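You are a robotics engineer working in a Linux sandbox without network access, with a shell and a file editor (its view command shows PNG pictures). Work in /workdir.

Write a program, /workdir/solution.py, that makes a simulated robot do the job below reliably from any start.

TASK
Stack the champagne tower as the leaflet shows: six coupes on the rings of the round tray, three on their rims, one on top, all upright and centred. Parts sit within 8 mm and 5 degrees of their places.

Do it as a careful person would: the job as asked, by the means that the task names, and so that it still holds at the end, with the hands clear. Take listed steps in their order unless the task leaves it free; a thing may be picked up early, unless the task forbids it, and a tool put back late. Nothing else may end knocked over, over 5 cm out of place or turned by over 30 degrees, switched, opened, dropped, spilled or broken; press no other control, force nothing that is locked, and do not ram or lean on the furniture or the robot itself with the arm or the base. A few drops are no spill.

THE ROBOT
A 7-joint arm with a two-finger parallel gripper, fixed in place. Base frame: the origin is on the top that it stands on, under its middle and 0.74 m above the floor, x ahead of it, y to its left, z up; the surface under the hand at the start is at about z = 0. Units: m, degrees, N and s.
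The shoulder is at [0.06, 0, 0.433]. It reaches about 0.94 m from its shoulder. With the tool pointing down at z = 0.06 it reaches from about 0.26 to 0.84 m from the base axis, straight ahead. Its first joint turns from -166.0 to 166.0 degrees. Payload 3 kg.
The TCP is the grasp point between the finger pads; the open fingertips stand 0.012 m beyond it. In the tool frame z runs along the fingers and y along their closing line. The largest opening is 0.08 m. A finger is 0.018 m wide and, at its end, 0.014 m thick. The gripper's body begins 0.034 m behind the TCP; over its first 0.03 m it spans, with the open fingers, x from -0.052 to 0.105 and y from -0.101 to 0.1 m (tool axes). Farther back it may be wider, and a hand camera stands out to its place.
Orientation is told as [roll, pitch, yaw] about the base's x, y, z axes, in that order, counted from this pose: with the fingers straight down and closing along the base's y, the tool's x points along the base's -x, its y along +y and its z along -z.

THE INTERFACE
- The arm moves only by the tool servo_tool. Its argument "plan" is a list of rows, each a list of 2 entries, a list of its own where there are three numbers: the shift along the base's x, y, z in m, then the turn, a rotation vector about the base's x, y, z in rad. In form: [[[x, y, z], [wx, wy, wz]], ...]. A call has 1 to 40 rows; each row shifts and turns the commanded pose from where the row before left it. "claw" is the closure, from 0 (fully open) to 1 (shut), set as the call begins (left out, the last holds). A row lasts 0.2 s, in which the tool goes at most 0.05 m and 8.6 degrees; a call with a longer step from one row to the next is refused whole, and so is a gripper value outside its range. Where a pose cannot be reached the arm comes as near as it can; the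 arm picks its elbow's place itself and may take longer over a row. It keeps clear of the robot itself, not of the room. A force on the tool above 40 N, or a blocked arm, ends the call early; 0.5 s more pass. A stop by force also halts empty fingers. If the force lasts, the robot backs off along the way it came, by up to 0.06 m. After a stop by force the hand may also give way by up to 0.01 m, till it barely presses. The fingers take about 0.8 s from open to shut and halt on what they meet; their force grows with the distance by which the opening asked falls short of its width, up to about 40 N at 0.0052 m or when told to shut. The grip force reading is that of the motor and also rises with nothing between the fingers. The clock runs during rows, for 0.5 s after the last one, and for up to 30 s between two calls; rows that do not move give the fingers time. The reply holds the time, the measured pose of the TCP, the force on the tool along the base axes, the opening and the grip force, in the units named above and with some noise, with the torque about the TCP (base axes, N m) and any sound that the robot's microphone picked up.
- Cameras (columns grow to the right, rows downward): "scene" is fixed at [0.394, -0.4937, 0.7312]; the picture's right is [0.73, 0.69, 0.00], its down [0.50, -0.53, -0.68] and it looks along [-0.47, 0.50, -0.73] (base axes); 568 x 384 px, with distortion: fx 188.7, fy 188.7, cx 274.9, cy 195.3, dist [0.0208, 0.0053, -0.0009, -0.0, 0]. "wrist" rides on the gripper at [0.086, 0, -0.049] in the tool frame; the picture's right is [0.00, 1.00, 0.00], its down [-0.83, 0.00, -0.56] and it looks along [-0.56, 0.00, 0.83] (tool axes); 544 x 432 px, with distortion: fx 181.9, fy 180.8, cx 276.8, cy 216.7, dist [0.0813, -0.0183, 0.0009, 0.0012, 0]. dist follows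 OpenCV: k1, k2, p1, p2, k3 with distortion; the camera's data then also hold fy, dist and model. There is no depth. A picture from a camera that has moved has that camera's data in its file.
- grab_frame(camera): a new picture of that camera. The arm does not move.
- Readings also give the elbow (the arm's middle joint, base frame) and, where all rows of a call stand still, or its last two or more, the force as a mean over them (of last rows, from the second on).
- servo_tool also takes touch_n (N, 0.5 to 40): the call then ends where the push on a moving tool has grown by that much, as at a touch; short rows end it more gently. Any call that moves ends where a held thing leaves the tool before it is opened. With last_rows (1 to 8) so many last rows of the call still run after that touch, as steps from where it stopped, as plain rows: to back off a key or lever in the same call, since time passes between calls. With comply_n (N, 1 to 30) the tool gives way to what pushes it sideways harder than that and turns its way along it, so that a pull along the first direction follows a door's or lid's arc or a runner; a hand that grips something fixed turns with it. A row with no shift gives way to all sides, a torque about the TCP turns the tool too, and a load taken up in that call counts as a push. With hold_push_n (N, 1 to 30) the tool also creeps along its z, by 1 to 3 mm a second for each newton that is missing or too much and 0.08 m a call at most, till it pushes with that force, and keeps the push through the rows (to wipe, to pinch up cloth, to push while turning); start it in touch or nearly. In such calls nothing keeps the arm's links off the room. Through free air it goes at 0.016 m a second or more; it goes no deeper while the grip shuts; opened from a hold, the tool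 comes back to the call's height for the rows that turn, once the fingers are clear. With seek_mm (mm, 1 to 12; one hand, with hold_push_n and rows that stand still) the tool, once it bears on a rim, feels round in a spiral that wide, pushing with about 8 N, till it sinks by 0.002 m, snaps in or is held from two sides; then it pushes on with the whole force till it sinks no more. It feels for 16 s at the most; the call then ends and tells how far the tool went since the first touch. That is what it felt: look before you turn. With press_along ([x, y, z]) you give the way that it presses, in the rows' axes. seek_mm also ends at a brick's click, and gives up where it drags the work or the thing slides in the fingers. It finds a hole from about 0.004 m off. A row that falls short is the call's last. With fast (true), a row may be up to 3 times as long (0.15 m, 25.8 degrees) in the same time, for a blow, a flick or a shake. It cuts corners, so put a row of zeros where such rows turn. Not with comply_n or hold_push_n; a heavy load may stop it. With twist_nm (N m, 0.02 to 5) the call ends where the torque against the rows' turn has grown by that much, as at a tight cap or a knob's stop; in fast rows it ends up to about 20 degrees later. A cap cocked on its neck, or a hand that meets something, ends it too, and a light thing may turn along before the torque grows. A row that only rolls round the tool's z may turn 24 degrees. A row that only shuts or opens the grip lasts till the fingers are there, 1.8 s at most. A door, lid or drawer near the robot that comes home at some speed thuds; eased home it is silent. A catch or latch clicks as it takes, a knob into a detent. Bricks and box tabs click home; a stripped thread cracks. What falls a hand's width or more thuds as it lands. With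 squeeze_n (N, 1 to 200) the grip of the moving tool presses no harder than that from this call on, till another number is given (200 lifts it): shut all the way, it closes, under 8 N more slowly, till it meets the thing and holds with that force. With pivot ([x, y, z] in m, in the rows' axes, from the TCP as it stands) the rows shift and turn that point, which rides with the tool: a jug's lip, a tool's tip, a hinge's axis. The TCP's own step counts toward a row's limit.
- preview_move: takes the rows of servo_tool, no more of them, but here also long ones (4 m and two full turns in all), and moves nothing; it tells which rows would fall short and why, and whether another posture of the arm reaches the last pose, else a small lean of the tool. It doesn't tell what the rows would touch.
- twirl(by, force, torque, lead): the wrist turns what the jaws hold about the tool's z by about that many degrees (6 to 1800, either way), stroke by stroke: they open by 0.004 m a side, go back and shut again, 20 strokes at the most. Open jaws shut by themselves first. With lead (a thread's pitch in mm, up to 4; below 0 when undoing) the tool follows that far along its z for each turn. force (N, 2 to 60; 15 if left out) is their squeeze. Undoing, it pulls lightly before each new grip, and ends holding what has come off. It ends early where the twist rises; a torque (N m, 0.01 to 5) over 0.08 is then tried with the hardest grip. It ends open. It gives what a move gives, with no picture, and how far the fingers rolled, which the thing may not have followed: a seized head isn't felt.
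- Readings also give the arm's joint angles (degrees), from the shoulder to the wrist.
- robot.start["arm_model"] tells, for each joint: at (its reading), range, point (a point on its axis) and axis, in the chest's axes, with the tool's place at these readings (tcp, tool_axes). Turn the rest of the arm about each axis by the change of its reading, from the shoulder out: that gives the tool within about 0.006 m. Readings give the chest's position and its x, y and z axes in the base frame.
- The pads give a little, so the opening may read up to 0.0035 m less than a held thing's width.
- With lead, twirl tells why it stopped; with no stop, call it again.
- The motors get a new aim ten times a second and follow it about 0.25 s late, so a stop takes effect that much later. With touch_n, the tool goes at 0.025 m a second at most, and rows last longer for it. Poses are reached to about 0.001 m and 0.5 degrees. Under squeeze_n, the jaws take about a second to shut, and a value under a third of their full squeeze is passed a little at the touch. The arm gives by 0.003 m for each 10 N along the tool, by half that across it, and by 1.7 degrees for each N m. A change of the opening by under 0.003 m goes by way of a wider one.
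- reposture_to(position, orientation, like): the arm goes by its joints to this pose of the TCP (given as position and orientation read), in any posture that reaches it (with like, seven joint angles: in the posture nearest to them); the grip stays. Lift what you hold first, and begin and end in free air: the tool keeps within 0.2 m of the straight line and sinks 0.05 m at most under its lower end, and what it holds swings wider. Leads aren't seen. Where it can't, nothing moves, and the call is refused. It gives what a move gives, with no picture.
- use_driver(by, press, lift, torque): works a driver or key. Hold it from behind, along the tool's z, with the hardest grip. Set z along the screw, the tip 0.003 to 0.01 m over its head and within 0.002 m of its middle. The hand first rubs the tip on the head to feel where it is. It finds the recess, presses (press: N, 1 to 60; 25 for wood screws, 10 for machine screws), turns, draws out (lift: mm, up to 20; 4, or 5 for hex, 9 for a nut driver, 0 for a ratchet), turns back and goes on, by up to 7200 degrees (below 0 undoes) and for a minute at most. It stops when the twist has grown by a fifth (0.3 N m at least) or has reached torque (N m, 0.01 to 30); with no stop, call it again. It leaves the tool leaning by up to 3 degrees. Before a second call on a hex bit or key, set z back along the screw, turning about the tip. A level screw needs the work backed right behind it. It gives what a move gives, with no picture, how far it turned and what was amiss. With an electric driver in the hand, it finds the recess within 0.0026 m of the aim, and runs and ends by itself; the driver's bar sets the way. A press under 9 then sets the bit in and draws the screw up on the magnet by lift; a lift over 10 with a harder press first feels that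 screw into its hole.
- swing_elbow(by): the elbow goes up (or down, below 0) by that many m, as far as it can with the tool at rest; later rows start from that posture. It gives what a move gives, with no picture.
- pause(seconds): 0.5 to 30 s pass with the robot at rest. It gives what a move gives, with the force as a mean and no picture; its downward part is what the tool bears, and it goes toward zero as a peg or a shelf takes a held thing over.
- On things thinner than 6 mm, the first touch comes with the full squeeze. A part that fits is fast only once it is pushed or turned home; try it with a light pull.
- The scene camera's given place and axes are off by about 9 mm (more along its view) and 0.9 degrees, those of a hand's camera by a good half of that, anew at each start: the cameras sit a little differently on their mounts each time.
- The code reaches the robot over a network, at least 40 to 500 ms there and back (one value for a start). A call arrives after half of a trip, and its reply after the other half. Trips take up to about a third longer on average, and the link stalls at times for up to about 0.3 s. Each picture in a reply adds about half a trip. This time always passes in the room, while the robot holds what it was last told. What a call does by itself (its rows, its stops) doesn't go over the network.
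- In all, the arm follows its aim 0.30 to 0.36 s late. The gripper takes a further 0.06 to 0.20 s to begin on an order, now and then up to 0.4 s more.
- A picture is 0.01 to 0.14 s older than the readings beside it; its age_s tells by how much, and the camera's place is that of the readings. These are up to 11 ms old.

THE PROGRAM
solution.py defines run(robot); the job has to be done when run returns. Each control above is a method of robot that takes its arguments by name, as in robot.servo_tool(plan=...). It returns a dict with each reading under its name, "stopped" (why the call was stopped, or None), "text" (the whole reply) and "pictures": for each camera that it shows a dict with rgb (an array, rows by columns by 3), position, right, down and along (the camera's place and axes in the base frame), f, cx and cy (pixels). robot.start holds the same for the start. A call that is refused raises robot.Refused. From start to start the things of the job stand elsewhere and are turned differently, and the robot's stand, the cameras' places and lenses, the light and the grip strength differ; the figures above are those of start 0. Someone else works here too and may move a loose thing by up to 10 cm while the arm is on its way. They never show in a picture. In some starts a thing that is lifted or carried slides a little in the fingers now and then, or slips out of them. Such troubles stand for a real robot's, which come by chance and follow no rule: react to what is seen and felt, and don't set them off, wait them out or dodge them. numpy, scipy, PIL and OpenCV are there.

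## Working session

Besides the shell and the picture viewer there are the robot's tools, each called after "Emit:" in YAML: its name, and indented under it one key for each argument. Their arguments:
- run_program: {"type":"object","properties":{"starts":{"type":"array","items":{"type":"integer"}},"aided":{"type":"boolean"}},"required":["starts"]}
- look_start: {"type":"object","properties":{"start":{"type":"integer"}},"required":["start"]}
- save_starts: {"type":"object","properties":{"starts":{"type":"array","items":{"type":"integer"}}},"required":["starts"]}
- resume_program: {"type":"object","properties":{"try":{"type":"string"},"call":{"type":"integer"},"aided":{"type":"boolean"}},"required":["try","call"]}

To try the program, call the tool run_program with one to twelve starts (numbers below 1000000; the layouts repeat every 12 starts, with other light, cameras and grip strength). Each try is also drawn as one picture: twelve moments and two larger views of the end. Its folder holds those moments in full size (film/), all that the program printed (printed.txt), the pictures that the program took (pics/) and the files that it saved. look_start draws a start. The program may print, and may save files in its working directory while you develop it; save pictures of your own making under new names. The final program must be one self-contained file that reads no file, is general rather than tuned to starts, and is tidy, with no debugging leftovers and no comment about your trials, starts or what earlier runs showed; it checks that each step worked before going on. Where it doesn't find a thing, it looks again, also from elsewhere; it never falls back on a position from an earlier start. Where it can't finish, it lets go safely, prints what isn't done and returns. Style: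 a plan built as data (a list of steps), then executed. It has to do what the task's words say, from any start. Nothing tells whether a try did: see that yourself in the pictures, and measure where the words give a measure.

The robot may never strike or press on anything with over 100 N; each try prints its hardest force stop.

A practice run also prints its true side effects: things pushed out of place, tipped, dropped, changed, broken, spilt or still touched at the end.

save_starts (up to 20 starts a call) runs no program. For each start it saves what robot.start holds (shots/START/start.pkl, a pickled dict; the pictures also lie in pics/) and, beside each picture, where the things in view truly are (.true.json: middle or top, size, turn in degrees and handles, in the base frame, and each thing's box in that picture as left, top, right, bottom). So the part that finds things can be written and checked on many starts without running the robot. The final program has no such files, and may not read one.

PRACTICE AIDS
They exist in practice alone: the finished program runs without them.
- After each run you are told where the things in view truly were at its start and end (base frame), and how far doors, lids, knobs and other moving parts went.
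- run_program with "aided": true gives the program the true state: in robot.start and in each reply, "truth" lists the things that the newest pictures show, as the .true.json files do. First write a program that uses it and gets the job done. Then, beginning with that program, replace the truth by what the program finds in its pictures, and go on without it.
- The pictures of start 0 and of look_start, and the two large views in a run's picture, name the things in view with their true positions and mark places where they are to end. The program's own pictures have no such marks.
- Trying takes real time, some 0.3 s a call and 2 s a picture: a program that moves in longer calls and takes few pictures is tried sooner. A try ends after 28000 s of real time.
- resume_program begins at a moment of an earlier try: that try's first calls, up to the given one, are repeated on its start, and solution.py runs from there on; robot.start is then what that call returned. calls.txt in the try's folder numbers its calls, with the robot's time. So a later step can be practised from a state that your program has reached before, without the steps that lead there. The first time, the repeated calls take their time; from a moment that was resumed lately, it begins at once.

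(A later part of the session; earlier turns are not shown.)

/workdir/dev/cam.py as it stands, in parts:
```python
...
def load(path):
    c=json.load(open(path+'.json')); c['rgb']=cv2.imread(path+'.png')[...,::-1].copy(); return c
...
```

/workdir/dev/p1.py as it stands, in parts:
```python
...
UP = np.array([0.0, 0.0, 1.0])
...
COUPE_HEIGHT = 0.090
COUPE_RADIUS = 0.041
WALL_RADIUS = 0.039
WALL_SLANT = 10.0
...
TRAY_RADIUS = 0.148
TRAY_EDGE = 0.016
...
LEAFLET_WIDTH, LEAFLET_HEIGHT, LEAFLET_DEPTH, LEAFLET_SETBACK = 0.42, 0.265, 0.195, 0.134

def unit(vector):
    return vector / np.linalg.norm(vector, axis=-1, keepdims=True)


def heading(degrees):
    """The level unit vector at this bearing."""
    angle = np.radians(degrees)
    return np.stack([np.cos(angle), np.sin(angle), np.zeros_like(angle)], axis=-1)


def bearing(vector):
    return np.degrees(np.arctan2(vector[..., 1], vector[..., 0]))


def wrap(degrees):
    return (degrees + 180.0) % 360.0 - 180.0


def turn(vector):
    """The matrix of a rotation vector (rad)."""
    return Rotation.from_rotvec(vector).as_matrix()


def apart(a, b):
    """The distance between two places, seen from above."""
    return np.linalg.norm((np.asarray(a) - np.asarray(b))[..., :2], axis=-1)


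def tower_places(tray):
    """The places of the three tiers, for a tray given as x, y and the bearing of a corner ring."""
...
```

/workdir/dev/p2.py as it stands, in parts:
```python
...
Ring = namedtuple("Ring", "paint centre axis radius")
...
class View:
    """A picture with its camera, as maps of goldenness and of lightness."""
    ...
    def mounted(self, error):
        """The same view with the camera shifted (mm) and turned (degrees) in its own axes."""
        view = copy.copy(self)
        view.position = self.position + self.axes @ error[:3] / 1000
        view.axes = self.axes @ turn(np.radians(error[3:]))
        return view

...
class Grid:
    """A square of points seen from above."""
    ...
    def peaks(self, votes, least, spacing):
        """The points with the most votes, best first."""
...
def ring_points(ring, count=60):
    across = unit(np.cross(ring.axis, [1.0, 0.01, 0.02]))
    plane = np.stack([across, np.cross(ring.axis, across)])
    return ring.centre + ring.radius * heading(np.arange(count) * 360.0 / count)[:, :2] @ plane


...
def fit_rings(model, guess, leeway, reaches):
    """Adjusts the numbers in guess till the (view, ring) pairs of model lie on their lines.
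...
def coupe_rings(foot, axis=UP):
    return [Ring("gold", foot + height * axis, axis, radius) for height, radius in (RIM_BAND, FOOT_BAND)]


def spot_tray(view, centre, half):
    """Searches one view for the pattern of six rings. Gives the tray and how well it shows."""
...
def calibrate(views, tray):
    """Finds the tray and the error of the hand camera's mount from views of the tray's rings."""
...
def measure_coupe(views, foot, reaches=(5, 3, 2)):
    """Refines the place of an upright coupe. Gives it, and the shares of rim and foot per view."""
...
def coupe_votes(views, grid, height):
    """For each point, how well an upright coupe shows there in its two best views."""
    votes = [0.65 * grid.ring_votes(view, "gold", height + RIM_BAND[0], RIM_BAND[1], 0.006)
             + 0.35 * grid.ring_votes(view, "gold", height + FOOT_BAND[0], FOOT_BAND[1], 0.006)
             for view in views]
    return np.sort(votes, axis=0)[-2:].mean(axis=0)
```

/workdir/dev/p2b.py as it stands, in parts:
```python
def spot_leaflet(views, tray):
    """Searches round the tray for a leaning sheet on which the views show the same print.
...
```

```bash
cd /workdir/dev; python3 - <<'E'
s=open('p1.py').read()
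s=s.replace('''

def unit(vector)''','''
# The robot: its shoulder, its links, and the plate and column that it stands on.
SHOULDER = np.array([0.06, 0.0, 0.433])
UPPER_ARM, FOREARM, WRIST_OFFSET, HAND_LENGTH = 0.327, 0.393, 0.088, 0.207
PLATE = (np.array([-0.25, -0.125, 0.0]), np.array([0.143, 0.216, 0.1]))
COLUMN_RADIUS = 0.075
FINGERS_DOWN = np.diag([-1.0, 1.0, -1.0])
AJAR, SHUT = 0.72, 1.0              # closures of the jaws


def unit(vector)''',1)
open('p1.py','w').write(s)
E
cat > p3.py <<'E'

# -------------------------------------------------------------------------------------- planning

Pose = namedtuple("Pose", "position axes")
Held = namedtuple("Held", "foot axis")          # a coupe in the tool's frame
Grip = namedtuple("Grip", "side lean")          # which finger is outside; the lean along the wall
Transfer = namedtuple("Transfer", "coupe grip pick_bearing set_bearing")

GRIPS = [Grip(side, lean) for side in (1, -1) for lean in (0.0, 12.0, 22.0, 32.0)]
BEARINGS = np.arange(0.0, 360.0, 7.5)
HOVER = 0.045                       # the hand looks at a coupe from this far over its grip
OVER_RIMS = 0.022                   # a carried foot passes this far over what is under it


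def hand_outline():
    """Points on the fingers, the body, the camera and the wrist, in the tool's frame."""
    def block(xs, ys, zs):
        return np.stack(np.meshgrid(xs, ys, zs), axis=-1).reshape(-1, 3)

    across = np.linspace(-0.1, 0.1, 9)
    wrist = 0.055 * heading(np.arange(0.0, 360.0, 45.0))
    return np.vstack([block([-0.009, 0.009], [-0.026, -0.011, 0.011, 0.026], [0.012]),
                      block([-0.011, 0.011], [-0.034, 0.034], [-0.015]),
                      block([-0.03, 0.03], across, [-0.034, -0.1]),
                      block([-0.052], across, [-0.045]),
                      block([0.067, 0.105], [-0.022, 0.022], [-0.034, -0.07]),
                      *(wrist - depth * UP for depth in (0.14, 0.2, 0.27))])


HAND = hand_outline()


def raised(pose, height):
    return Pose(pose.position + height * UP, pose.axes)


def pinch_pose(foot, grip, direction):
    """The tool's pose that pinches an upright coupe's wall at this bearing from its middle."""
    out = heading(direction)
    cos, sin = np.cos(np.radians(WALL_SLANT)), np.sin(np.radians(WALL_SLANT))
    down_wall = -cos * UP - sin * out
    closing = grip.side * (cos * out - sin * UP)
    lean = np.radians(grip.lean)
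    fingers = np.cos(lean) * down_wall + np.sin(lean) * np.cross(closing, down_wall)
    depth = 0.0165 - 0.012 * np.cos(lean) - 0.009 * np.sin(lean)
    position = foot + COUPE_HEIGHT * UP + WALL_RADIUS * out + depth * down_wall
    return Pose(position, np.stack([np.cross(closing, fingers), closing, fingers], axis=-1))


def held_in(pose, foot, axis=UP):
    return Held((foot - pose.position) @ pose.axes, axis @ pose.axes)


def hanging(pose, held):
    """The foot and the axis of a held coupe, in the base frame."""
    return pose.position + pose.axes @ held.foot, pose.axes @ held.axis


def setting_pose(foot, held, axes):
    """The tool's pose, as near to these axes as can be, that stands the held coupe on foot."""
    axes = Rotation.align_vectors([UP], [axes @ held.axis])[0].as_matrix() @ axes
    return Pose(foot - axes @ held.foot, axes)


def to_polar(pose):
    """Distance from the base, bearing, height, roll, pitch, and the yaw against the bearing."""
    offset = pose.position - SHOULDER
    roll, pitch, yaw = Rotation.from_matrix(pose.axes @ FINGERS_DOWN).as_euler("xyz", degrees=True).T
    twist = wrap(yaw - bearing(offset) - 45.0) + 45.0
    return np.stack([apart(offset, 0), bearing(offset), pose.position[..., 2], roll, pitch, twist], axis=-1)


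def from_polar(polar):
    distance, angle, height, roll, pitch, twist = np.asarray(polar, float).T
    position = SHOULDER * [1, 1, 0] + distance[..., None] * heading(angle) + height[..., None] * UP
    angles = np.stack([roll, pitch, twist + angle], axis=-1)
    return Pose(position, Rotation.from_euler("xyz", angles, degrees=True).as_matrix() @ FINGERS_DOWN)


def beyond(value, limit, scale):
    """A cost that grows from 0 at the limit to 1 one scale past it."""
    return np.maximum((value - limit) / scale, 0.0) ** 2


def strain(poses):
    """The cost of poses that bring the arm's joints near their ends."""
    fingers = poses.axes[..., 2]
    flange = poses.position - HAND_LENGTH * fingers - SHOULDER
    out = unit(flange * [1, 1, 0])
    offset = unit(out - (out * fingers).sum(axis=-1, keepdims=True) * fingers)
    wrist = flange - WRIST_OFFSET * offset
    ahead = (wrist * out).sum(axis=-1)
    span = np.hypot(np.maximum(ahead, 0), wrist[..., 2])
    at_wrist = np.arccos(np.clip((span**2 + FOREARM**2 - UPPER_ARM**2) / (2 * span * FOREARM), -1, 1))
    bend = np.degrees(np.arctan2(ahead, -wrist[..., 2]) - at_wrist
                      - np.arcsin((fingers * out).sum(axis=-1))) + 12.0
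    twist = to_polar(poses)[..., 5]
    return (beyond(span, 0.245, -0.02) + beyond(span, 0.67, 0.025) + beyond(bend, 0.0, -15.0)
            + beyond(twist, -85.0, -15.0) + beyond(twist, 175.0, 15.0) + (twist / 180.0) ** 2)


class Table:
    """What is known to stand round the robot."""

    def __init__(self, tray, loose, leaflet):
        self.tray, self.loose, self.leaflet = tray, loose, leaflet
        self.stacked = {}           # (tier, index) -> foot
        ways = heading(np.arange(0.0, 360.0, 15.0))
        extents = [ways @ foot + COUPE_RADIUS for foot in loose]
        extents.append(ways[:, :2] @ tray[:2] + TRAY_RADIUS)
        self.work_area = (ways, np.max(extents, axis=0))

    def place(self, slot):
        """Where a coupe is to stand; a hair outside the mark, as the rims all but touch."""
        tier, index = slot
        mark = tower_places(self.tray)[tier][index]
        return mark + (0.015, 0.03, 0.0)[tier] * np.append(mark[:2] - self.tray[:2], 0.0)

    def coupes(self, but=None):
        return [foot for foot in self.loose + list(self.stacked.values())
                if but is None or np.linalg.norm(foot - but) > 0.02]

    def clearance(self, points, coupes):
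        """How far points lie from the coupes, the tray, the leaflet and the robot's stand."""
        height = points[..., 2]
        gaps = [np.maximum(apart(points, foot) - COUPE_RADIUS, height - foot[2] - COUPE_HEIGHT)
                for foot in coupes]
        gaps.append(np.maximum(apart(points[..., :2], self.tray[:2]) - TRAY_RADIUS, height - TRAY_EDGE))
        gaps.append(np.maximum(PLATE[0] - points, points - PLATE[1]).max(axis=-1))
        gaps.append(apart(points, SHOULDER) - COLUMN_RADIUS)
        if self.leaflet is not None:
            edge, into = self.leaflet
            depth = (points - edge) @ into
            beside = np.abs((points - edge) @ np.cross(UP, into)) - LEAFLET_WIDTH / 2
            before = 0.9 * (height * LEAFLET_SETBACK / LEAFLET_HEIGHT - depth)
            gaps.append(np.max([beside, before, height - LEAFLET_HEIGHT], axis=0) - 0.012)
            gaps.append(LEAFLET_DEPTH - depth)
        return np.min(gaps, axis=0)

    def crowding(self, poses, coupes, held=None):
        """The cost of poses in which the hand or its coupe comes near things or strays outside."""
        outline = HAND
        if held is not None:
            bands = [Ring(None, held.foot + height * held.axis, held.axis, radius) for height, radius in
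                     ((0.0, 0.032), (0.065, 0.037), (COUPE_HEIGHT, COUPE_RADIUS))]
            outline = np.vstack([HAND] + [ring_points(band, 10) for band in bands])
        points = poses.position[:, None] + np.einsum("nij,kj->nki", poses.axes, outline)
        ways, extents = self.work_area
        outside = (points @ ways.T - extents).max(axis=-1) - np.maximum(points[..., 2] - 0.15, 0)
        gap = self.clearance(points, coupes).min(axis=1)
        return (beyond(gap, 0.014, -0.005) + np.exp(-np.maximum(gap, 0) / 0.02)
                + beyond(outside.max(axis=1), 0.04, 0.025))

    def grip_costs(self, foot, grip, lift):
        """The cost of each bearing for pinching a coupe here, and for rising from there."""
        poses = pinch_pose(foot, grip, BEARINGS)
        return (self.crowding(poses, self.coupes(but=foot))
                + np.maximum(strain(poses), strain(raised(poses, lift))))

    def transfers(self, slot):
        """Ways to fill a slot from the loose coupes, the easiest first."""
        place = self.place(slot)
        lift = COUPE_HEIGHT + OVER_RIMS
        options = []
        for grip in GRIPS:
            setting = self.grip_costs(place, grip, lift if slot[0] < 2 else HOVER)
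            for foot in self.loose:
                picking = self.grip_costs(foot, grip, lift)
                habit = (grip.lean / 25.0) ** 2 + 3.0 * apart(foot, np.append(self.tray[:2], 0.0))
                options += [(picking[i] + setting[j] + habit, Transfer(foot, grip, BEARINGS[i], BEARINGS[j]))
                            for i in np.argsort(picking)[:2] for j in np.argsort(setting)[:3]]
        return sorted(options, key=lambda option: option[0])

    def route(self, start, end, held=None, but=None):
        """Poses that lead up from start, round the base and down to end, as low as is clear."""
        first, last = to_polar(start), to_polar(end)
        shares = np.linspace(0.0, 1.0, 25)
        lowest = max(first[2], last[2])
        levels = [lowest] + [level for level in (0.205, 0.25, 0.297, 0.34, 0.39) if level > lowest]
        options = []
        for level in levels:
            for bulge in (0.0, 0.05, -0.05):
                polar = first + shares[:, None] * (last - first)
                polar[:, 0] += bulge * np.sin(np.pi * shares)
                polar[:, 2] = level
                poses = from_polar(polar)
                cost = self.crowding(poses, self.coupes(but), held) + strain(poses)
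                options.append((cost.max() + cost.mean() + 6.0 * level + 6.0 * abs(bulge), polar))
        polar = min(options, key=lambda option: option[0])[1]
        return [from_polar(row) for row in polar[::3]] + [end]


def lookout(target, twist=0.0, pitch=22.0):
    """A pose high over the table from which the hand camera looks down on target."""
    offset = np.append(target[:2], 0.0) - SHOULDER
    return from_polar([np.clip(apart(offset, 0) + 0.05, 0.33, 0.68), bearing(offset), 0.38, 0.0, pitch, twist])


def survey_poses(tray):
    """Lookouts over and round the tray, turned differently so that the camera's mount shows."""
    centre = np.append(tray[:2], 0.0)
    out = unit((centre - SHOULDER) * [1, 1, 0])
    left = np.cross(UP, out)
    spots = [(0.0, 0.25, -35, 25), (0.15, 0.08, 55, 15), (0.15, -0.15, -55, 15),
             (0.0, -0.25, 35, 25), (-0.2, 0.0, 0, 25), (0.0, 0.0, 0, 22)]
    return [lookout(centre + ahead * out + aside * left, twist, pitch) for ahead, aside, twist, pitch in spots]

E
cat > t4.py <<'E'
import pickle,time,json,sys
exec(open('p1.py').read()+open('p2.py').read()+open('p2b.py').read()+open('p3.py').read())
np.set_printoptions(precision=3,suppress=True,linewidth=170)
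def truth(s):
    t={}
    for c in ('scene','wrist'):
        for th in json.load(open(f'../shots/{s}/pics/000_{c}.true.json'))['things']: t[(th['name'],tuple(th['centre']))]=th
    T=[x for x in t.values() if 'tray' in x['name']][0]
    L={-90:(0.582,-0.04),180:(0.46,-0.582),-135:(0.737,-0.086)}; k=min(L,key=lambda a:abs(wrap(a-T['yaw']))); into=heading(k+90.)
    return Table(np.array([*T['centre'][:2],(T['yaw']-90)%120]),[np.array([*x['centre'][:2],0]) for x in t.values() if 'coupe' in x['name']],(np.array([*L[k],0])-into*.0965,into))
if __name__=='__main__':
  for s in range(12):
    tb=truth(s); out=[]; t0=time.time()
    for tier,pl in enumerate(tower_places(tb.tray)):
        for i in np.argsort(apart(pl,SHOULDER)):
            c,t=tb.transfers((tier,i))[0]
            a=pinch_pose(t.coupe,t.grip,t.pick_bearing);b=pinch_pose(tb.place((tier,i)),t.grip,t.set_bearing)
            held=held_in(a,t.coupe)
            r=tb.route(raised(a,.03),raised(b,.112 if tier<2 else .03),held,t.coupe)
            out.append('%.1f/%d/%.2f'%(c,t.grip.lean*t.grip.side,r[3].position[2]))
            tb.loose=[f for f in tb.loose if f is not t.coupe]; tb.stacked[(tier,i)]=tb.place((tier,i))
    print(s,' '.join(out),round(time.time()-t0,1))
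E
python3 t4.py
```

```text
0 6.8/32/0.34 2.3/-22/0.25 1.6/-12/0.25 1.2/0/0.25 1.5/-12/0.25 1.5/0/0.25 2.8/32/0.29 1.2/0/0.34 1.3/0/0.30 1.5/12/0.34 2.1
1 0.8/0/0.20 1.0/0/0.25 1.2/0/0.25 1.2/0/0.25 1.4/0/0.25 1.3/0/0.25 1.4/0/0.29 1.6/-12/0.30 1.6/0/0.34 4.5/32/0.30 2.0
2 1.0/0/0.20 1.1/0/0.25 1.3/0/0.25 1.3/0/0.25 1.4/0/0.25 1.4/0/0.25 1.2/0/0.29 1.5/0/0.30 1.4/0/0.34 1.4/0/0.30 2.0
3 0.9/0/0.25 1.0/0/0.25 1.1/0/0.25 1.1/0/0.25 1.3/0/0.25 1.5/0/0.20 1.4/0/0.29 2.4/22/0.34 2.8/12/0.29 2.6/-22/0.30 2.0
4 1.0/0/0.20 1.0/0/0.25 1.1/0/0.25 1.1/0/0.25 1.2/0/0.25 1.6/0/0.25 1.4/0/0.29 1.9/12/0.34 2.1/-22/0.34 3.1/22/0.30 2.0
5 0.9/0/0.20 1.1/0/0.25 1.2/0/0.25 1.2/0/0.25 1.4/0/0.25 1.3/0/0.25 1.4/0/0.29 1.5/0/0.30 2.2/-22/0.34 2.3/12/0.30 2.0
6 1.0/0/0.20 1.1/0/0.25 1.2/0/0.25 1.3/0/0.25 1.5/0/0.25 1.3/0/0.25 1.4/0/0.29 1.5/0/0.30 1.5/0/0.34 3.1/22/0.30 2.0
7 10.5/-32/0.39 2.4/-22/0.30 2.0/-22/0.25 1.2/0/0.25 1.1/0/0.25 1.3/0/0.25 3.0/32/0.29 1.5/0/0.34 1.5/0/0.34 1.6/-12/0.34 2.0
8 1.0/0/0.20 1.2/0/0.25 1.3/0/0.25 1.4/0/0.25 1.4/0/0.25 1.5/0/0.25 1.3/0/0.29 1.8/-22/0.34 2.2/22/0.34 3.4/22/0.30 2.0
9 1.0/0/0.25 1.0/0/0.25 1.3/0/0.25 1.3/0/0.25 1.4/0/0.25 1.4/0/0.25 1.2/0/0.29 1.3/0/0.34 1.6/0/0.30 4.1/22/0.30 2.0
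10 0.9/0/0.20 1.1/0/0.25 1.2/0/0.25 1.2/0/0.25 1.5/0/0.25 1.6/0/0.25 1.4/0/0.29 1.6/0/0.30 1.8/0/0.30 1.9/-22/0.34 2.0
11 5.4/32/0.34 1.9/22/0.25 1.3/12/0.25 1.1/0/0.25 1.4/0/0.25 1.4/0/0.20 2.4/-22/0.29 1.3/0/0.34 1.4/0/0.34 1.5/0/0.34 2.0
```

```bash
cd /workdir/dev; python3 - <<'E'
s=open('p3.py').read()
s=s.replace('''    def crowding(self, poses, coupes, held=None):''','''    def crowding(self, poses, coupes, held=None):''')
s=s.replace('''        return (beyond(gap, 0.014, -0.005) + np.exp(-np.maximum(gap, 0) / 0.02)
                + beyond(outside.max(axis=1), 0.04, 0.025))''','''        return (beyond(gap, 0.014, -0.005) + beyond(gap, 0.04, -0.04)
                + beyond(outside.max(axis=1), 0.04, 0.025))''')
s=s.replace('''                cost = self.crowding(poses, self.coupes(but), held) + strain(poses)
                options.append((cost.max() + cost.mean() + 6.0 * level + 6.0 * abs(bulge), polar))''','''                effort = strain(poses)
                cost = self.crowding(poses, self.coupes(but), held).max() + effort.max() - effort[[0, -1]].max()
                options.append((cost + 20.0 * level + 6.0 * abs(bulge), polar))''')
s=s.replace('''    def transfers(self, slot):
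        """Ways to fill a slot from the loose coupes, the easiest first."""''','''    def transfers(self, slot, sources):
        """Ways to fill a slot with one of these coupes, the easiest first."""''').replace("for foot in self.loose:\n                picking","for foot in sources:\n                picking")
open('p3.py','w').write(s)
E
cat > p4.py <<'E'

# ---------------------------------------------------------------------------------------- moving

class Setback(Exception):
    """A step did not turn out as it should; the job may go on after a new look."""


def change(start, end):
    return end.position - start.position, Rotation.from_matrix(end.axes @ start.axes.T).as_rotvec()


def rows_between(start, end, step):
    shift, twist = change(start, end)
    count = int(np.ceil(max(np.linalg.norm(shift) / step, np.degrees(np.linalg.norm(twist)) / 7.0, 1e-6)))
    return [[(shift / count).tolist(), (twist / count).tolist()]] * count


class Arm:
    """The robot's controls, in terms of poses."""

    STILL = [[0.0, 0.0, 0.0], [0.0, 0.0, 0.0]]

    def __init__(self, robot):
        self.robot, self.reading = robot, robot.start
        self.aim = self.pose

    @property
    def pose(self):
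        axes = Rotation.from_euler("xyz", self.reading["orientation"], degrees=True).as_matrix()
        return Pose(np.array(self.reading["position"], float), axes @ FINGERS_DOWN)

    @property
    def gripping(self):
        return 0.0012 < self.reading["width"] < 0.010

    def reaches(self, poses):
        rows = [[part.tolist() for part in change(a, b)] for a, b in zip([self.aim] + poses, poses)]
        try:
            return "would fall short" not in self.robot.preview_move(plan=rows)["text"]
        except self.robot.Refused:
            return False

    def try_move(self, poses, step=0.04, **options):
        """Goes through the poses. Gives why the arm stopped on the way, or None."""
        rows = [row for a, b in zip([self.aim] + poses, poses) for row in rows_between(a, b, step)]
        rows.append(self.STILL)
        for first in range(0, len(rows), 40):
            self.reading = self.robot.servo_tool(plan=rows[first:first + 40], **options)
            if self.reading["stopped"]:
                self.aim = self.pose
                return self.reading["stopped"]
        shift, twist = change(self.pose, poses[-1])
        if np.linalg.norm(shift) > 0.009 or np.degrees(np.linalg.norm(twist)) > 3.0:
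            self.aim = self.pose
            return "the arm fell short"
        self.aim = poses[-1]
        return None

    def move(self, poses, step=0.04, **options):
        reason = self.try_move(poses, step, **options)
        if reason:
            raise Setback(reason)

    def trim(self, pose, within=0.0008):
        """Takes out the small error that a move leaves."""
        for _ in range(3):
            self.aim = self.pose
            if np.linalg.norm(pose.position - self.aim.position) < within:
                break
            self.move([pose], 0.004)
        self.aim = self.pose

    def jaws(self, closure):
        self.reading = self.robot.servo_tool(plan=[self.STILL] * 6, claw=closure)

    def view(self, camera="wrist"):
        return View(self.robot.grab_frame(camera=camera)["pictures"][camera])

E
cat > p5.py <<'E'

# --------------------------------------------------------------------------------------- the job

class Job:
    """The steps of the job, and what is known between them."""

    def __init__(self, robot):
        self.robot, self.arm = robot, Arm(robot)
        self.mount = np.zeros(6)
        self.table = None
        self.slot = self.transfer = self.held = None

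    def view(self):
        return self.arm.view().mounted(self.mount)

    def look_from(self, poses):
        views = []
        for pose in poses:
            first, last = to_polar(self.arm.aim), to_polar(pose)
            first[2] = last[2]
            way = [from_polar(row) for row in np.linspace(first, last, 7)]
            self.arm.move(way, claw=0.0)
            views.append(self.arm.view())
        return views

    def survey(self):
        tray, score = spot_tray(self.arm.view("scene"), np.array([0.3, 0.0]), 0.75)
        views = self.look_from(survey_poses(tray))
        tray, score = spot_tray(views[-1], tray, 0.2)
        tray, self.mount, shares = calibrate(views, tray)
        views = [view.mounted(self.mount) for view in views]
        grid = Grid(tray, 0.6, 0.002)
        measured = [measure_coupe(views, foot) for foot in grid.peaks(coupe_votes(views, grid, 0.0), 0.3, 0.05)]
        loose = [foot for foot, shares in measured if np.sort(shares @ [0.65, 0.35])[-2:].mean() > 0.45]
        self.table = Table(tray, loose, spot_leaflet(views, tray))
        note("survey", tray, self.mount, shares, len(loose))

    def choose(self):
        table, arm = self.table, self.arm
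        arm.jaws(AJAR)
        for n, (cost, transfer) in enumerate(table.transfers(self.slot, table.loose)[:40]):
            pick = pinch_pose(transfer.coupe, transfer.grip, transfer.pick_bearing)
            put = pinch_pose(table.place(self.slot), transfer.grip, transfer.set_bearing)
            way = table.route(arm.aim, raised(pick, HOVER))
            carry = table.route(raised(pick, 0.03), raised(put, OVER_RIMS), held_in(pick, transfer.coupe), transfer.coupe)
            if arm.reaches(way + [pick] + carry + [put, raised(put, HOVER)]):
                self.transfer = transfer
                note("choose", self.slot, n, cost, transfer, to_polar(pick), to_polar(put), carry[0].position[2])
                return
        raise Setback("no grip is in reach")

    def pick_pose(self):
        return pinch_pose(self.transfer.coupe, self.transfer.grip, self.transfer.pick_bearing)

    def put_pose(self):
        place = self.table.place(self.slot)
        return setting_pose(place, self.held, pinch_pose(place, self.transfer.grip, self.transfer.set_bearing).axes)

    def approach(self):
        self.arm.move(self.table.route(self.arm.aim, raised(self.pick_pose(), HOVER)))

    def sight(self):
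        view = self.view()
        foot, shares = measure_coupe([view], self.transfer.coupe, (8, 4, 2))
        note("sight", foot, foot - self.transfer.coupe, shares)
        if shares[0, 0] < 0.4:
            raise Setback("the coupe is no longer where it stood")
        self.table.loose = [foot if other is self.transfer.coupe else other for other in self.table.loose]
        self.transfer = self.transfer._replace(coupe=foot)

    def pinch(self):
        pick = self.pick_pose()
        down = -unit(np.cross(pick.axes[:, 1], np.cross(UP, pick.axes[:, 1])))
        before = Pose(pick.position - 0.024 * down, pick.axes)
        self.arm.move([before], 0.012)
        self.arm.trim(before)
        self.arm.move([pick], 0.005, touch_n=3.0)
        self.arm.jaws(SHUT)
        note("pinch", self.arm.pose.position - pick.position, self.arm.reading["width"], self.arm.reading["finger_force"], self.arm.reading["ft_force"])
        if not self.arm.gripping:
            raise Setback("the fingers missed the wall")
        self.held = held_in(self.arm.pose, self.transfer.coupe)
        self.table.loose = [foot for foot in self.table.loose if foot is not self.transfer.coupe]

    def check_hold(self):
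        if not self.arm.gripping:
            raise Setback("the coupe slipped out")
        view, pose = self.view(), self.arm.pose
        foot, axis = hanging(pose, self.held)
        foot, axis, shares = measure_tilted(view, foot, axis, pose.axes[:, 1])
        old, self.held = self.held, held_in(pose, foot, axis)
        note("hold", foot + 0.045 * axis, "tilt", np.degrees(np.arccos(axis[2])), "rim in tool", self.held.foot + 0.09 * self.held.axis, self.held.axis, shares, self.arm.reading["width"])

    def lift(self):
        self.arm.move([raised(self.arm.aim, 0.03)], 0.01)
        self.check_hold()

    def carry(self):
        way = self.table.route(self.arm.aim, raised(self.put_pose(), OVER_RIMS), self.held)
        self.arm.move(way[:-1], 0.03)
        self.check_hold()

    def lower(self):
        above = raised(self.put_pose(), 0.04)
        if self.arm.aim.position[2] > above.position[2] + 0.01:
            self.arm.move([Pose(np.append(above.position[:2], self.arm.aim.position[2]), above.axes), above], 0.015)
            self.check_hold()
            self.arm.trim(raised(self.put_pose(), 0.04))
        self.arm.move([raised(self.put_pose(), 0.012)], 0.006, touch_n=3.0)
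        self.check_hold()
        self.arm.trim(raised(self.put_pose(), 0.01))

    def set_down(self):
        put = self.put_pose()
        reason = self.arm.try_move([raised(put, -0.004)], 0.001, touch_n=1.6)
        note("touch", reason and reason[:60], self.arm.pose.position - put.position, self.arm.reading["ft_force"], self.arm.reading["width"])

    def let_go(self):
        self.arm.jaws(AJAR)
        self.held = None
        pose = self.arm.aim
        up = unit(np.cross(pose.axes[:, 1], np.cross(UP, pose.axes[:, 1])))
        self.arm.move([Pose(pose.position + 0.02 * up, pose.axes), raised(pose, HOVER)], 0.01)

    def check_stand(self):
        place = self.table.place(self.slot)
        foot, shares = measure_coupe([self.view()], place)
        note("stand", place, foot - place, shares)
        self.table.stacked[self.slot] = foot

    def stack(self, tier, rank):
        self.slot = (tier, int(np.argsort(apart(tower_places(self.table.tray)[tier], SHOULDER))[rank]))
        for step in TRANSFER:
            step(self)

    def withdraw(self):
        self.look_from([lookout(self.table.tray, -30), lookout(self.table.tray, 30)])


TRANSFER = [Job.choose, Job.approach, Job.sight, Job.pinch, Job.lift, Job.carry, Job.lower,
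            Job.set_down, Job.let_go, Job.check_stand]


def run(robot):
    job = Job(robot)
    plan = [(Job.survey, ())] + [(Job.stack, (tier, rank)) for tier, count in enumerate((6, 3, 1)) for rank in range(count)] + [(Job.withdraw, ())]
    try:
        for step, arguments in plan:
            step(job, *arguments)
    except Setback as reason:
        note("SETBACK", reason, job.arm.reading["text"])
        print("setback", job.slot, reason)
        job.view(); job.arm.view("scene")
E
cat >> p2.py <<'E'

def measure_tilted(view, foot, axis, closing):
    """Finds a coupe that may have slid down, or swung about the closing line, from how it hung."""
    def attempt(drop, swing):
        start = turn(np.radians(swing) * closing) @ axis
        across = unit(np.cross(closing, start))
        rim = foot + COUPE_HEIGHT * axis - drop * UP

        def coupe(numbers):
            tilted = unit(start + numbers[3] * across + numbers[4] * closing)
            return rim + numbers[:3] - COUPE_HEIGHT * tilted, tilted

        numbers, shares = fit_rings(lambda n: [(view, ring) for ring in coupe_rings(*coupe(n))],
                                    np.zeros(5), np.array([0.01, 0.01, 0.01, 0.15, 0.15]), (6, 4, 2, 2))
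        return (*coupe(numbers), shares)

    found = [attempt(0.0, 0.0)]
    if found[0][2].sum() < 1.3:
        found += [attempt(drop, swing) for drop in (0.0, 0.007, 0.014) for swing in (-16, -8, 0, 8, 16)]
    return max(found, key=lambda result: result[2].sum())

E
cat > devtail.py <<'E'


# ---- development wrapper
import re as _re
_log = None
def _fmt(x):
    if isinstance(x, np.ndarray): return np.array2string(x, precision=4 if np.abs(x).max() < 2 else 1, suppress_small=True, max_line_width=300, separator=" ").replace("\n", "")
    if isinstance(x, (float, np.floating)): return "%.4g" % x
    if isinstance(x, (tuple, list)): return "(" + " ".join(map(_fmt, x)) + ")"
    return str(x)
def note(*a):
    print("#%d" % _Proxy.calls, _re.sub(" +", " ", " ".join(map(_fmt, a))), file=_log, flush=True)
class _Proxy:
    calls = 0
    def __init__(s, r): s.r = r; s.start = r.start; s.Refused = r.Refused; s.last = r.start
    def __getattr__(s, name):
        def call(**k):
            _Proxy.calls += 1
            out = getattr(s.r, name)(**k)
            if "position" in out: s.last = out
            extra = [l for l in out["text"].split("\n") if l.split(":")[0] not in ("clock", "position", "orientation", "ft_force", "ft_torque", "width", "finger_force", "joint angles", "elbow", "chest position", "chest axes", "mean force", "taken", "every row is in reach") and not l.startswith("joints allow") and not (k.get("touch_n") and "changed by as much" in l)]
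            if extra: note("  TEXT", name, " | ".join(extra)[:260], s.last["position"], s.last["width"], s.last["joint angles"])
            if name == "grab_frame":
                note("  PIC", k["camera"], "t", s.last["clock"], s.last["position"], s.last["orientation"], s.last["width"], "q", [int(q) for q in s.last["joint angles"]])
                T = [t for t in out.get("truth", []) if "coupe" in t["name"]]
                if T:
                    t = min(T, key=lambda t: np.linalg.norm(np.array(t["centre"]) + [0, 0, 0.06] - s.last["position"]))
                    note("  TRUE", t["centre"], t["tilt"], t["foot_top_z"])
            return out
        return call
_run = run
def run(robot):
    global _log
    _log = open("log.txt", "w"); _Proxy.calls = 0
    _run(_Proxy(robot))
    _log.close()
E
cat > mk.sh <<'E'
#!/bin/bash
cd /workdir/dev; cat p1.py p2.py p2b.py p3.py p4.py p5.py > main.py
if [ "$1" = final ]; then python3 strip.py main.py > ../solution.py; else cat main.py devtail.py > ../solution.py; fi
python3 -c "import ast;ast.parse(open('../solution.py').read())"
E
chmod +x mk.sh; ./mk.sh
```

```text
(no output)
```

Emit:
run_program:
  starts: [2]
  aided: true

```text
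start 2: the program ran to its end; ended at 65 s after 41 calls; force stops 0; side effects: none; picture: runs/008_start2/film.png
truly, at the start (base frame, m): tower tray middle [0.463, -0.306, 0.008], turned -175.0 degrees; champagne coupe middle [0.698, -0.154, 0.045], turned 170.0 degrees; champagne coupe middle [0.683, -0.315, 0.045], turned 174.0 degrees; champagne coupe middle [0.691, -0.42, 0.045], turned 177.0 degrees; champagne coupe middle [0.828, -0.201, 0.045], turned 161.0 degrees; champagne coupe middle [0.81, -0.325, 0.045], turned -159.0 degrees; champagne coupe middle [0.231, -0.194, 0.045], turned 178.0 degrees; champagne coupe middle [0.229, -0.304, 0.045], turned -169.0 degrees; champagne coupe middle [0.235, -0.43, 0.045], turned 180.0 degrees; champagne coupe middle [0.109, -0.273, 0.045], turned 177.0 degrees; champagne coupe middle [0.107, -0.446, 0.045], turned 157.0 degrees; leaflet middle [0.46, -0.582, 0.133], turned 180.0 degrees
truly, at the end (base frame, m): tower tray middle [0.463, -0.306, 0.008], turned -175.0 degrees; champagne coupe middle [0.698, -0.154, 0.045], turned 170.0 degrees; champagne coupe middle [0.454, -0.208, 0.05], turned -142.0 degrees; champagne coupe middle [0.691, -0.42, 0.045], turned 177.0 degrees; champagne coupe middle [0.828, -0.201, 0.045], turned 161.0 degrees; champagne coupe middle [0.81, -0.325, 0.045], turned -159.0 degrees; champagne coupe middle [0.231, -0.194, 0.045], turned 178.0 degrees; champagne coupe middle [0.243, -0.331, 0.045], turned -169.0 degrees; champagne coupe middle [0.235, -0.43, 0.045], turned 180.0 degrees; champagne coupe middle [0.109, -0.273, 0.045], turned 177.0 degrees; champagne coupe middle [0.107, -0.446, 0.045], turned 157.0 degrees; gin miniature middle [-0.065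, -0.415, 0.051], turned 180.0 degrees; gold-rimmed flute middle [-0.155, -0.315, 0.072], turned -180.0 degrees; leaflet middle [0.46, -0.582, 0.133], turned 180.0 degrees
setback (0, 5) the coupe is no longer where it stood
```

```bash
cd /workdir; ls dev runs; cat dev/mk.sh; cat dev/p1.py
```

```text
dev:
a.png
cam.py
devtail.py
feat.py
lib0.py
main.py
maps.png
mk.sh
ov.py
p1.py
p2.py
p2b.py
p3.py
p4.py
p5.py
sc.png
t1.py
t2.py
t3.py
t4.py
v12.pkl
v13.pkl
v15.pkl
v16.pkl
v18.pkl
v19.pkl
v20.pkl
v22.pkl
v23.pkl
wr.png

runs:
002_start1
003_start1
004_start1
005_start7
006_start12
006_start13
006_start15
006_start16
006_start18
006_start19
006_start20
006_start22
006_start23
007_start16
008_start2
#!/bin/bash
cd /workdir/dev; cat p1.py p2.py p2b.py p3.py p4.py p5.py > main.py
if [ "$1" = final ]; then python3 strip.py main.py > ../solution.py; else cat main.py devtail.py > ../solution.py; fi
python3 -c "import ast;ast.parse(open('../solution.py').read())"
"""Stacks a champagne tower: six coupes on the tray's rings, three on their rims, one on top.

A coupe is as wide as the open jaws, so it is pinched by the wall of its bowl. The hand camera
finds the tray by its rings and the coupes by their gold rim and gold foot. It also measures how a
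coupe hangs in the fingers before it is set down, and where it stands afterwards.
"""
import copy
from collections import namedtuple

import cv2
import numpy as np
from scipy import ndimage
from scipy.optimize import least_squares
from scipy.spatial import cKDTree
from scipy.spatial.transform import Rotation

UP = np.array([0.0, 0.0, 1.0])

# The coupe and the tray (m, degrees). A coupe's place is the middle of its foot's underside.
COUPE_HEIGHT = 0.090
COUPE_RADIUS = 0.041
WALL_RADIUS = 0.039
WALL_SLANT = 10.0
RIM_BAND = (0.0875, 0.0392)         # height and radius of the gold band at the rim
FOOT_BAND = (0.0014, 0.0301)        # the same at the foot
TRAY_RADIUS = 0.148
TRAY_EDGE = 0.016
TRAY_FLOOR = 0.004
RING_RADIUS = 0.0336
RING_PITCH = 0.084

# The leaflet is an easel: its width, its height, its depth, and how far its top lies back.
LEAFLET_WIDTH, LEAFLET_HEIGHT, LEAFLET_DEPTH, LEAFLET_SETBACK = 0.42, 0.265, 0.195, 0.134

# The robot: its shoulder, its links, and the plate and column that it stands on.
SHOULDER = np.array([0.06, 0.0, 0.433])
UPPER_ARM, FOREARM, WRIST_OFFSET, HAND_LENGTH = 0.327, 0.393, 0.088, 0.207
PLATE = (np.array([-0.25, -0.125, 0.0]), np.array([0.143, 0.216, 0.1]))
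COLUMN_RADIUS = 0.075
FINGERS_DOWN = np.diag([-1.0, 1.0, -1.0])
AJAR, SHUT = 0.72, 1.0              # closures of the jaws


def unit(vector):
    return vector / np.linalg.norm(vector, axis=-1, keepdims=True)


def heading(degrees):
    """The level unit vector at this bearing."""
    angle = np.radians(degrees)
    return np.stack([np.cos(angle), np.sin(angle), np.zeros_like(angle)], axis=-1)


def bearing(vector):
    return np.degrees(np.arctan2(vector[..., 1], vector[..., 0]))


def wrap(degrees):
    return (degrees + 180.0) % 360.0 - 180.0


def turn(vector):
    """The matrix of a rotation vector (rad)."""
    return Rotation.from_rotvec(vector).as_matrix()


def apart(a, b):
    """The distance between two places, seen from above."""
    return np.linalg.norm((np.asarray(a) - np.asarray(b))[..., :2], axis=-1)


def tower_places(tray):
    """The places of the three tiers, for a tray given as x, y and the bearing of a corner ring."""
    middle = np.array([tray[0], tray[1], TRAY_FLOOR])
    corners = heading(tray[2] + np.array([0.0, 120.0, 240.0])) * RING_PITCH / np.sqrt(3)
    return [middle + np.vstack([2 * corners, -corners]),
            middle + corners + COUPE_HEIGHT * UP,
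            middle + [2 * COUPE_HEIGHT * UP]]
```

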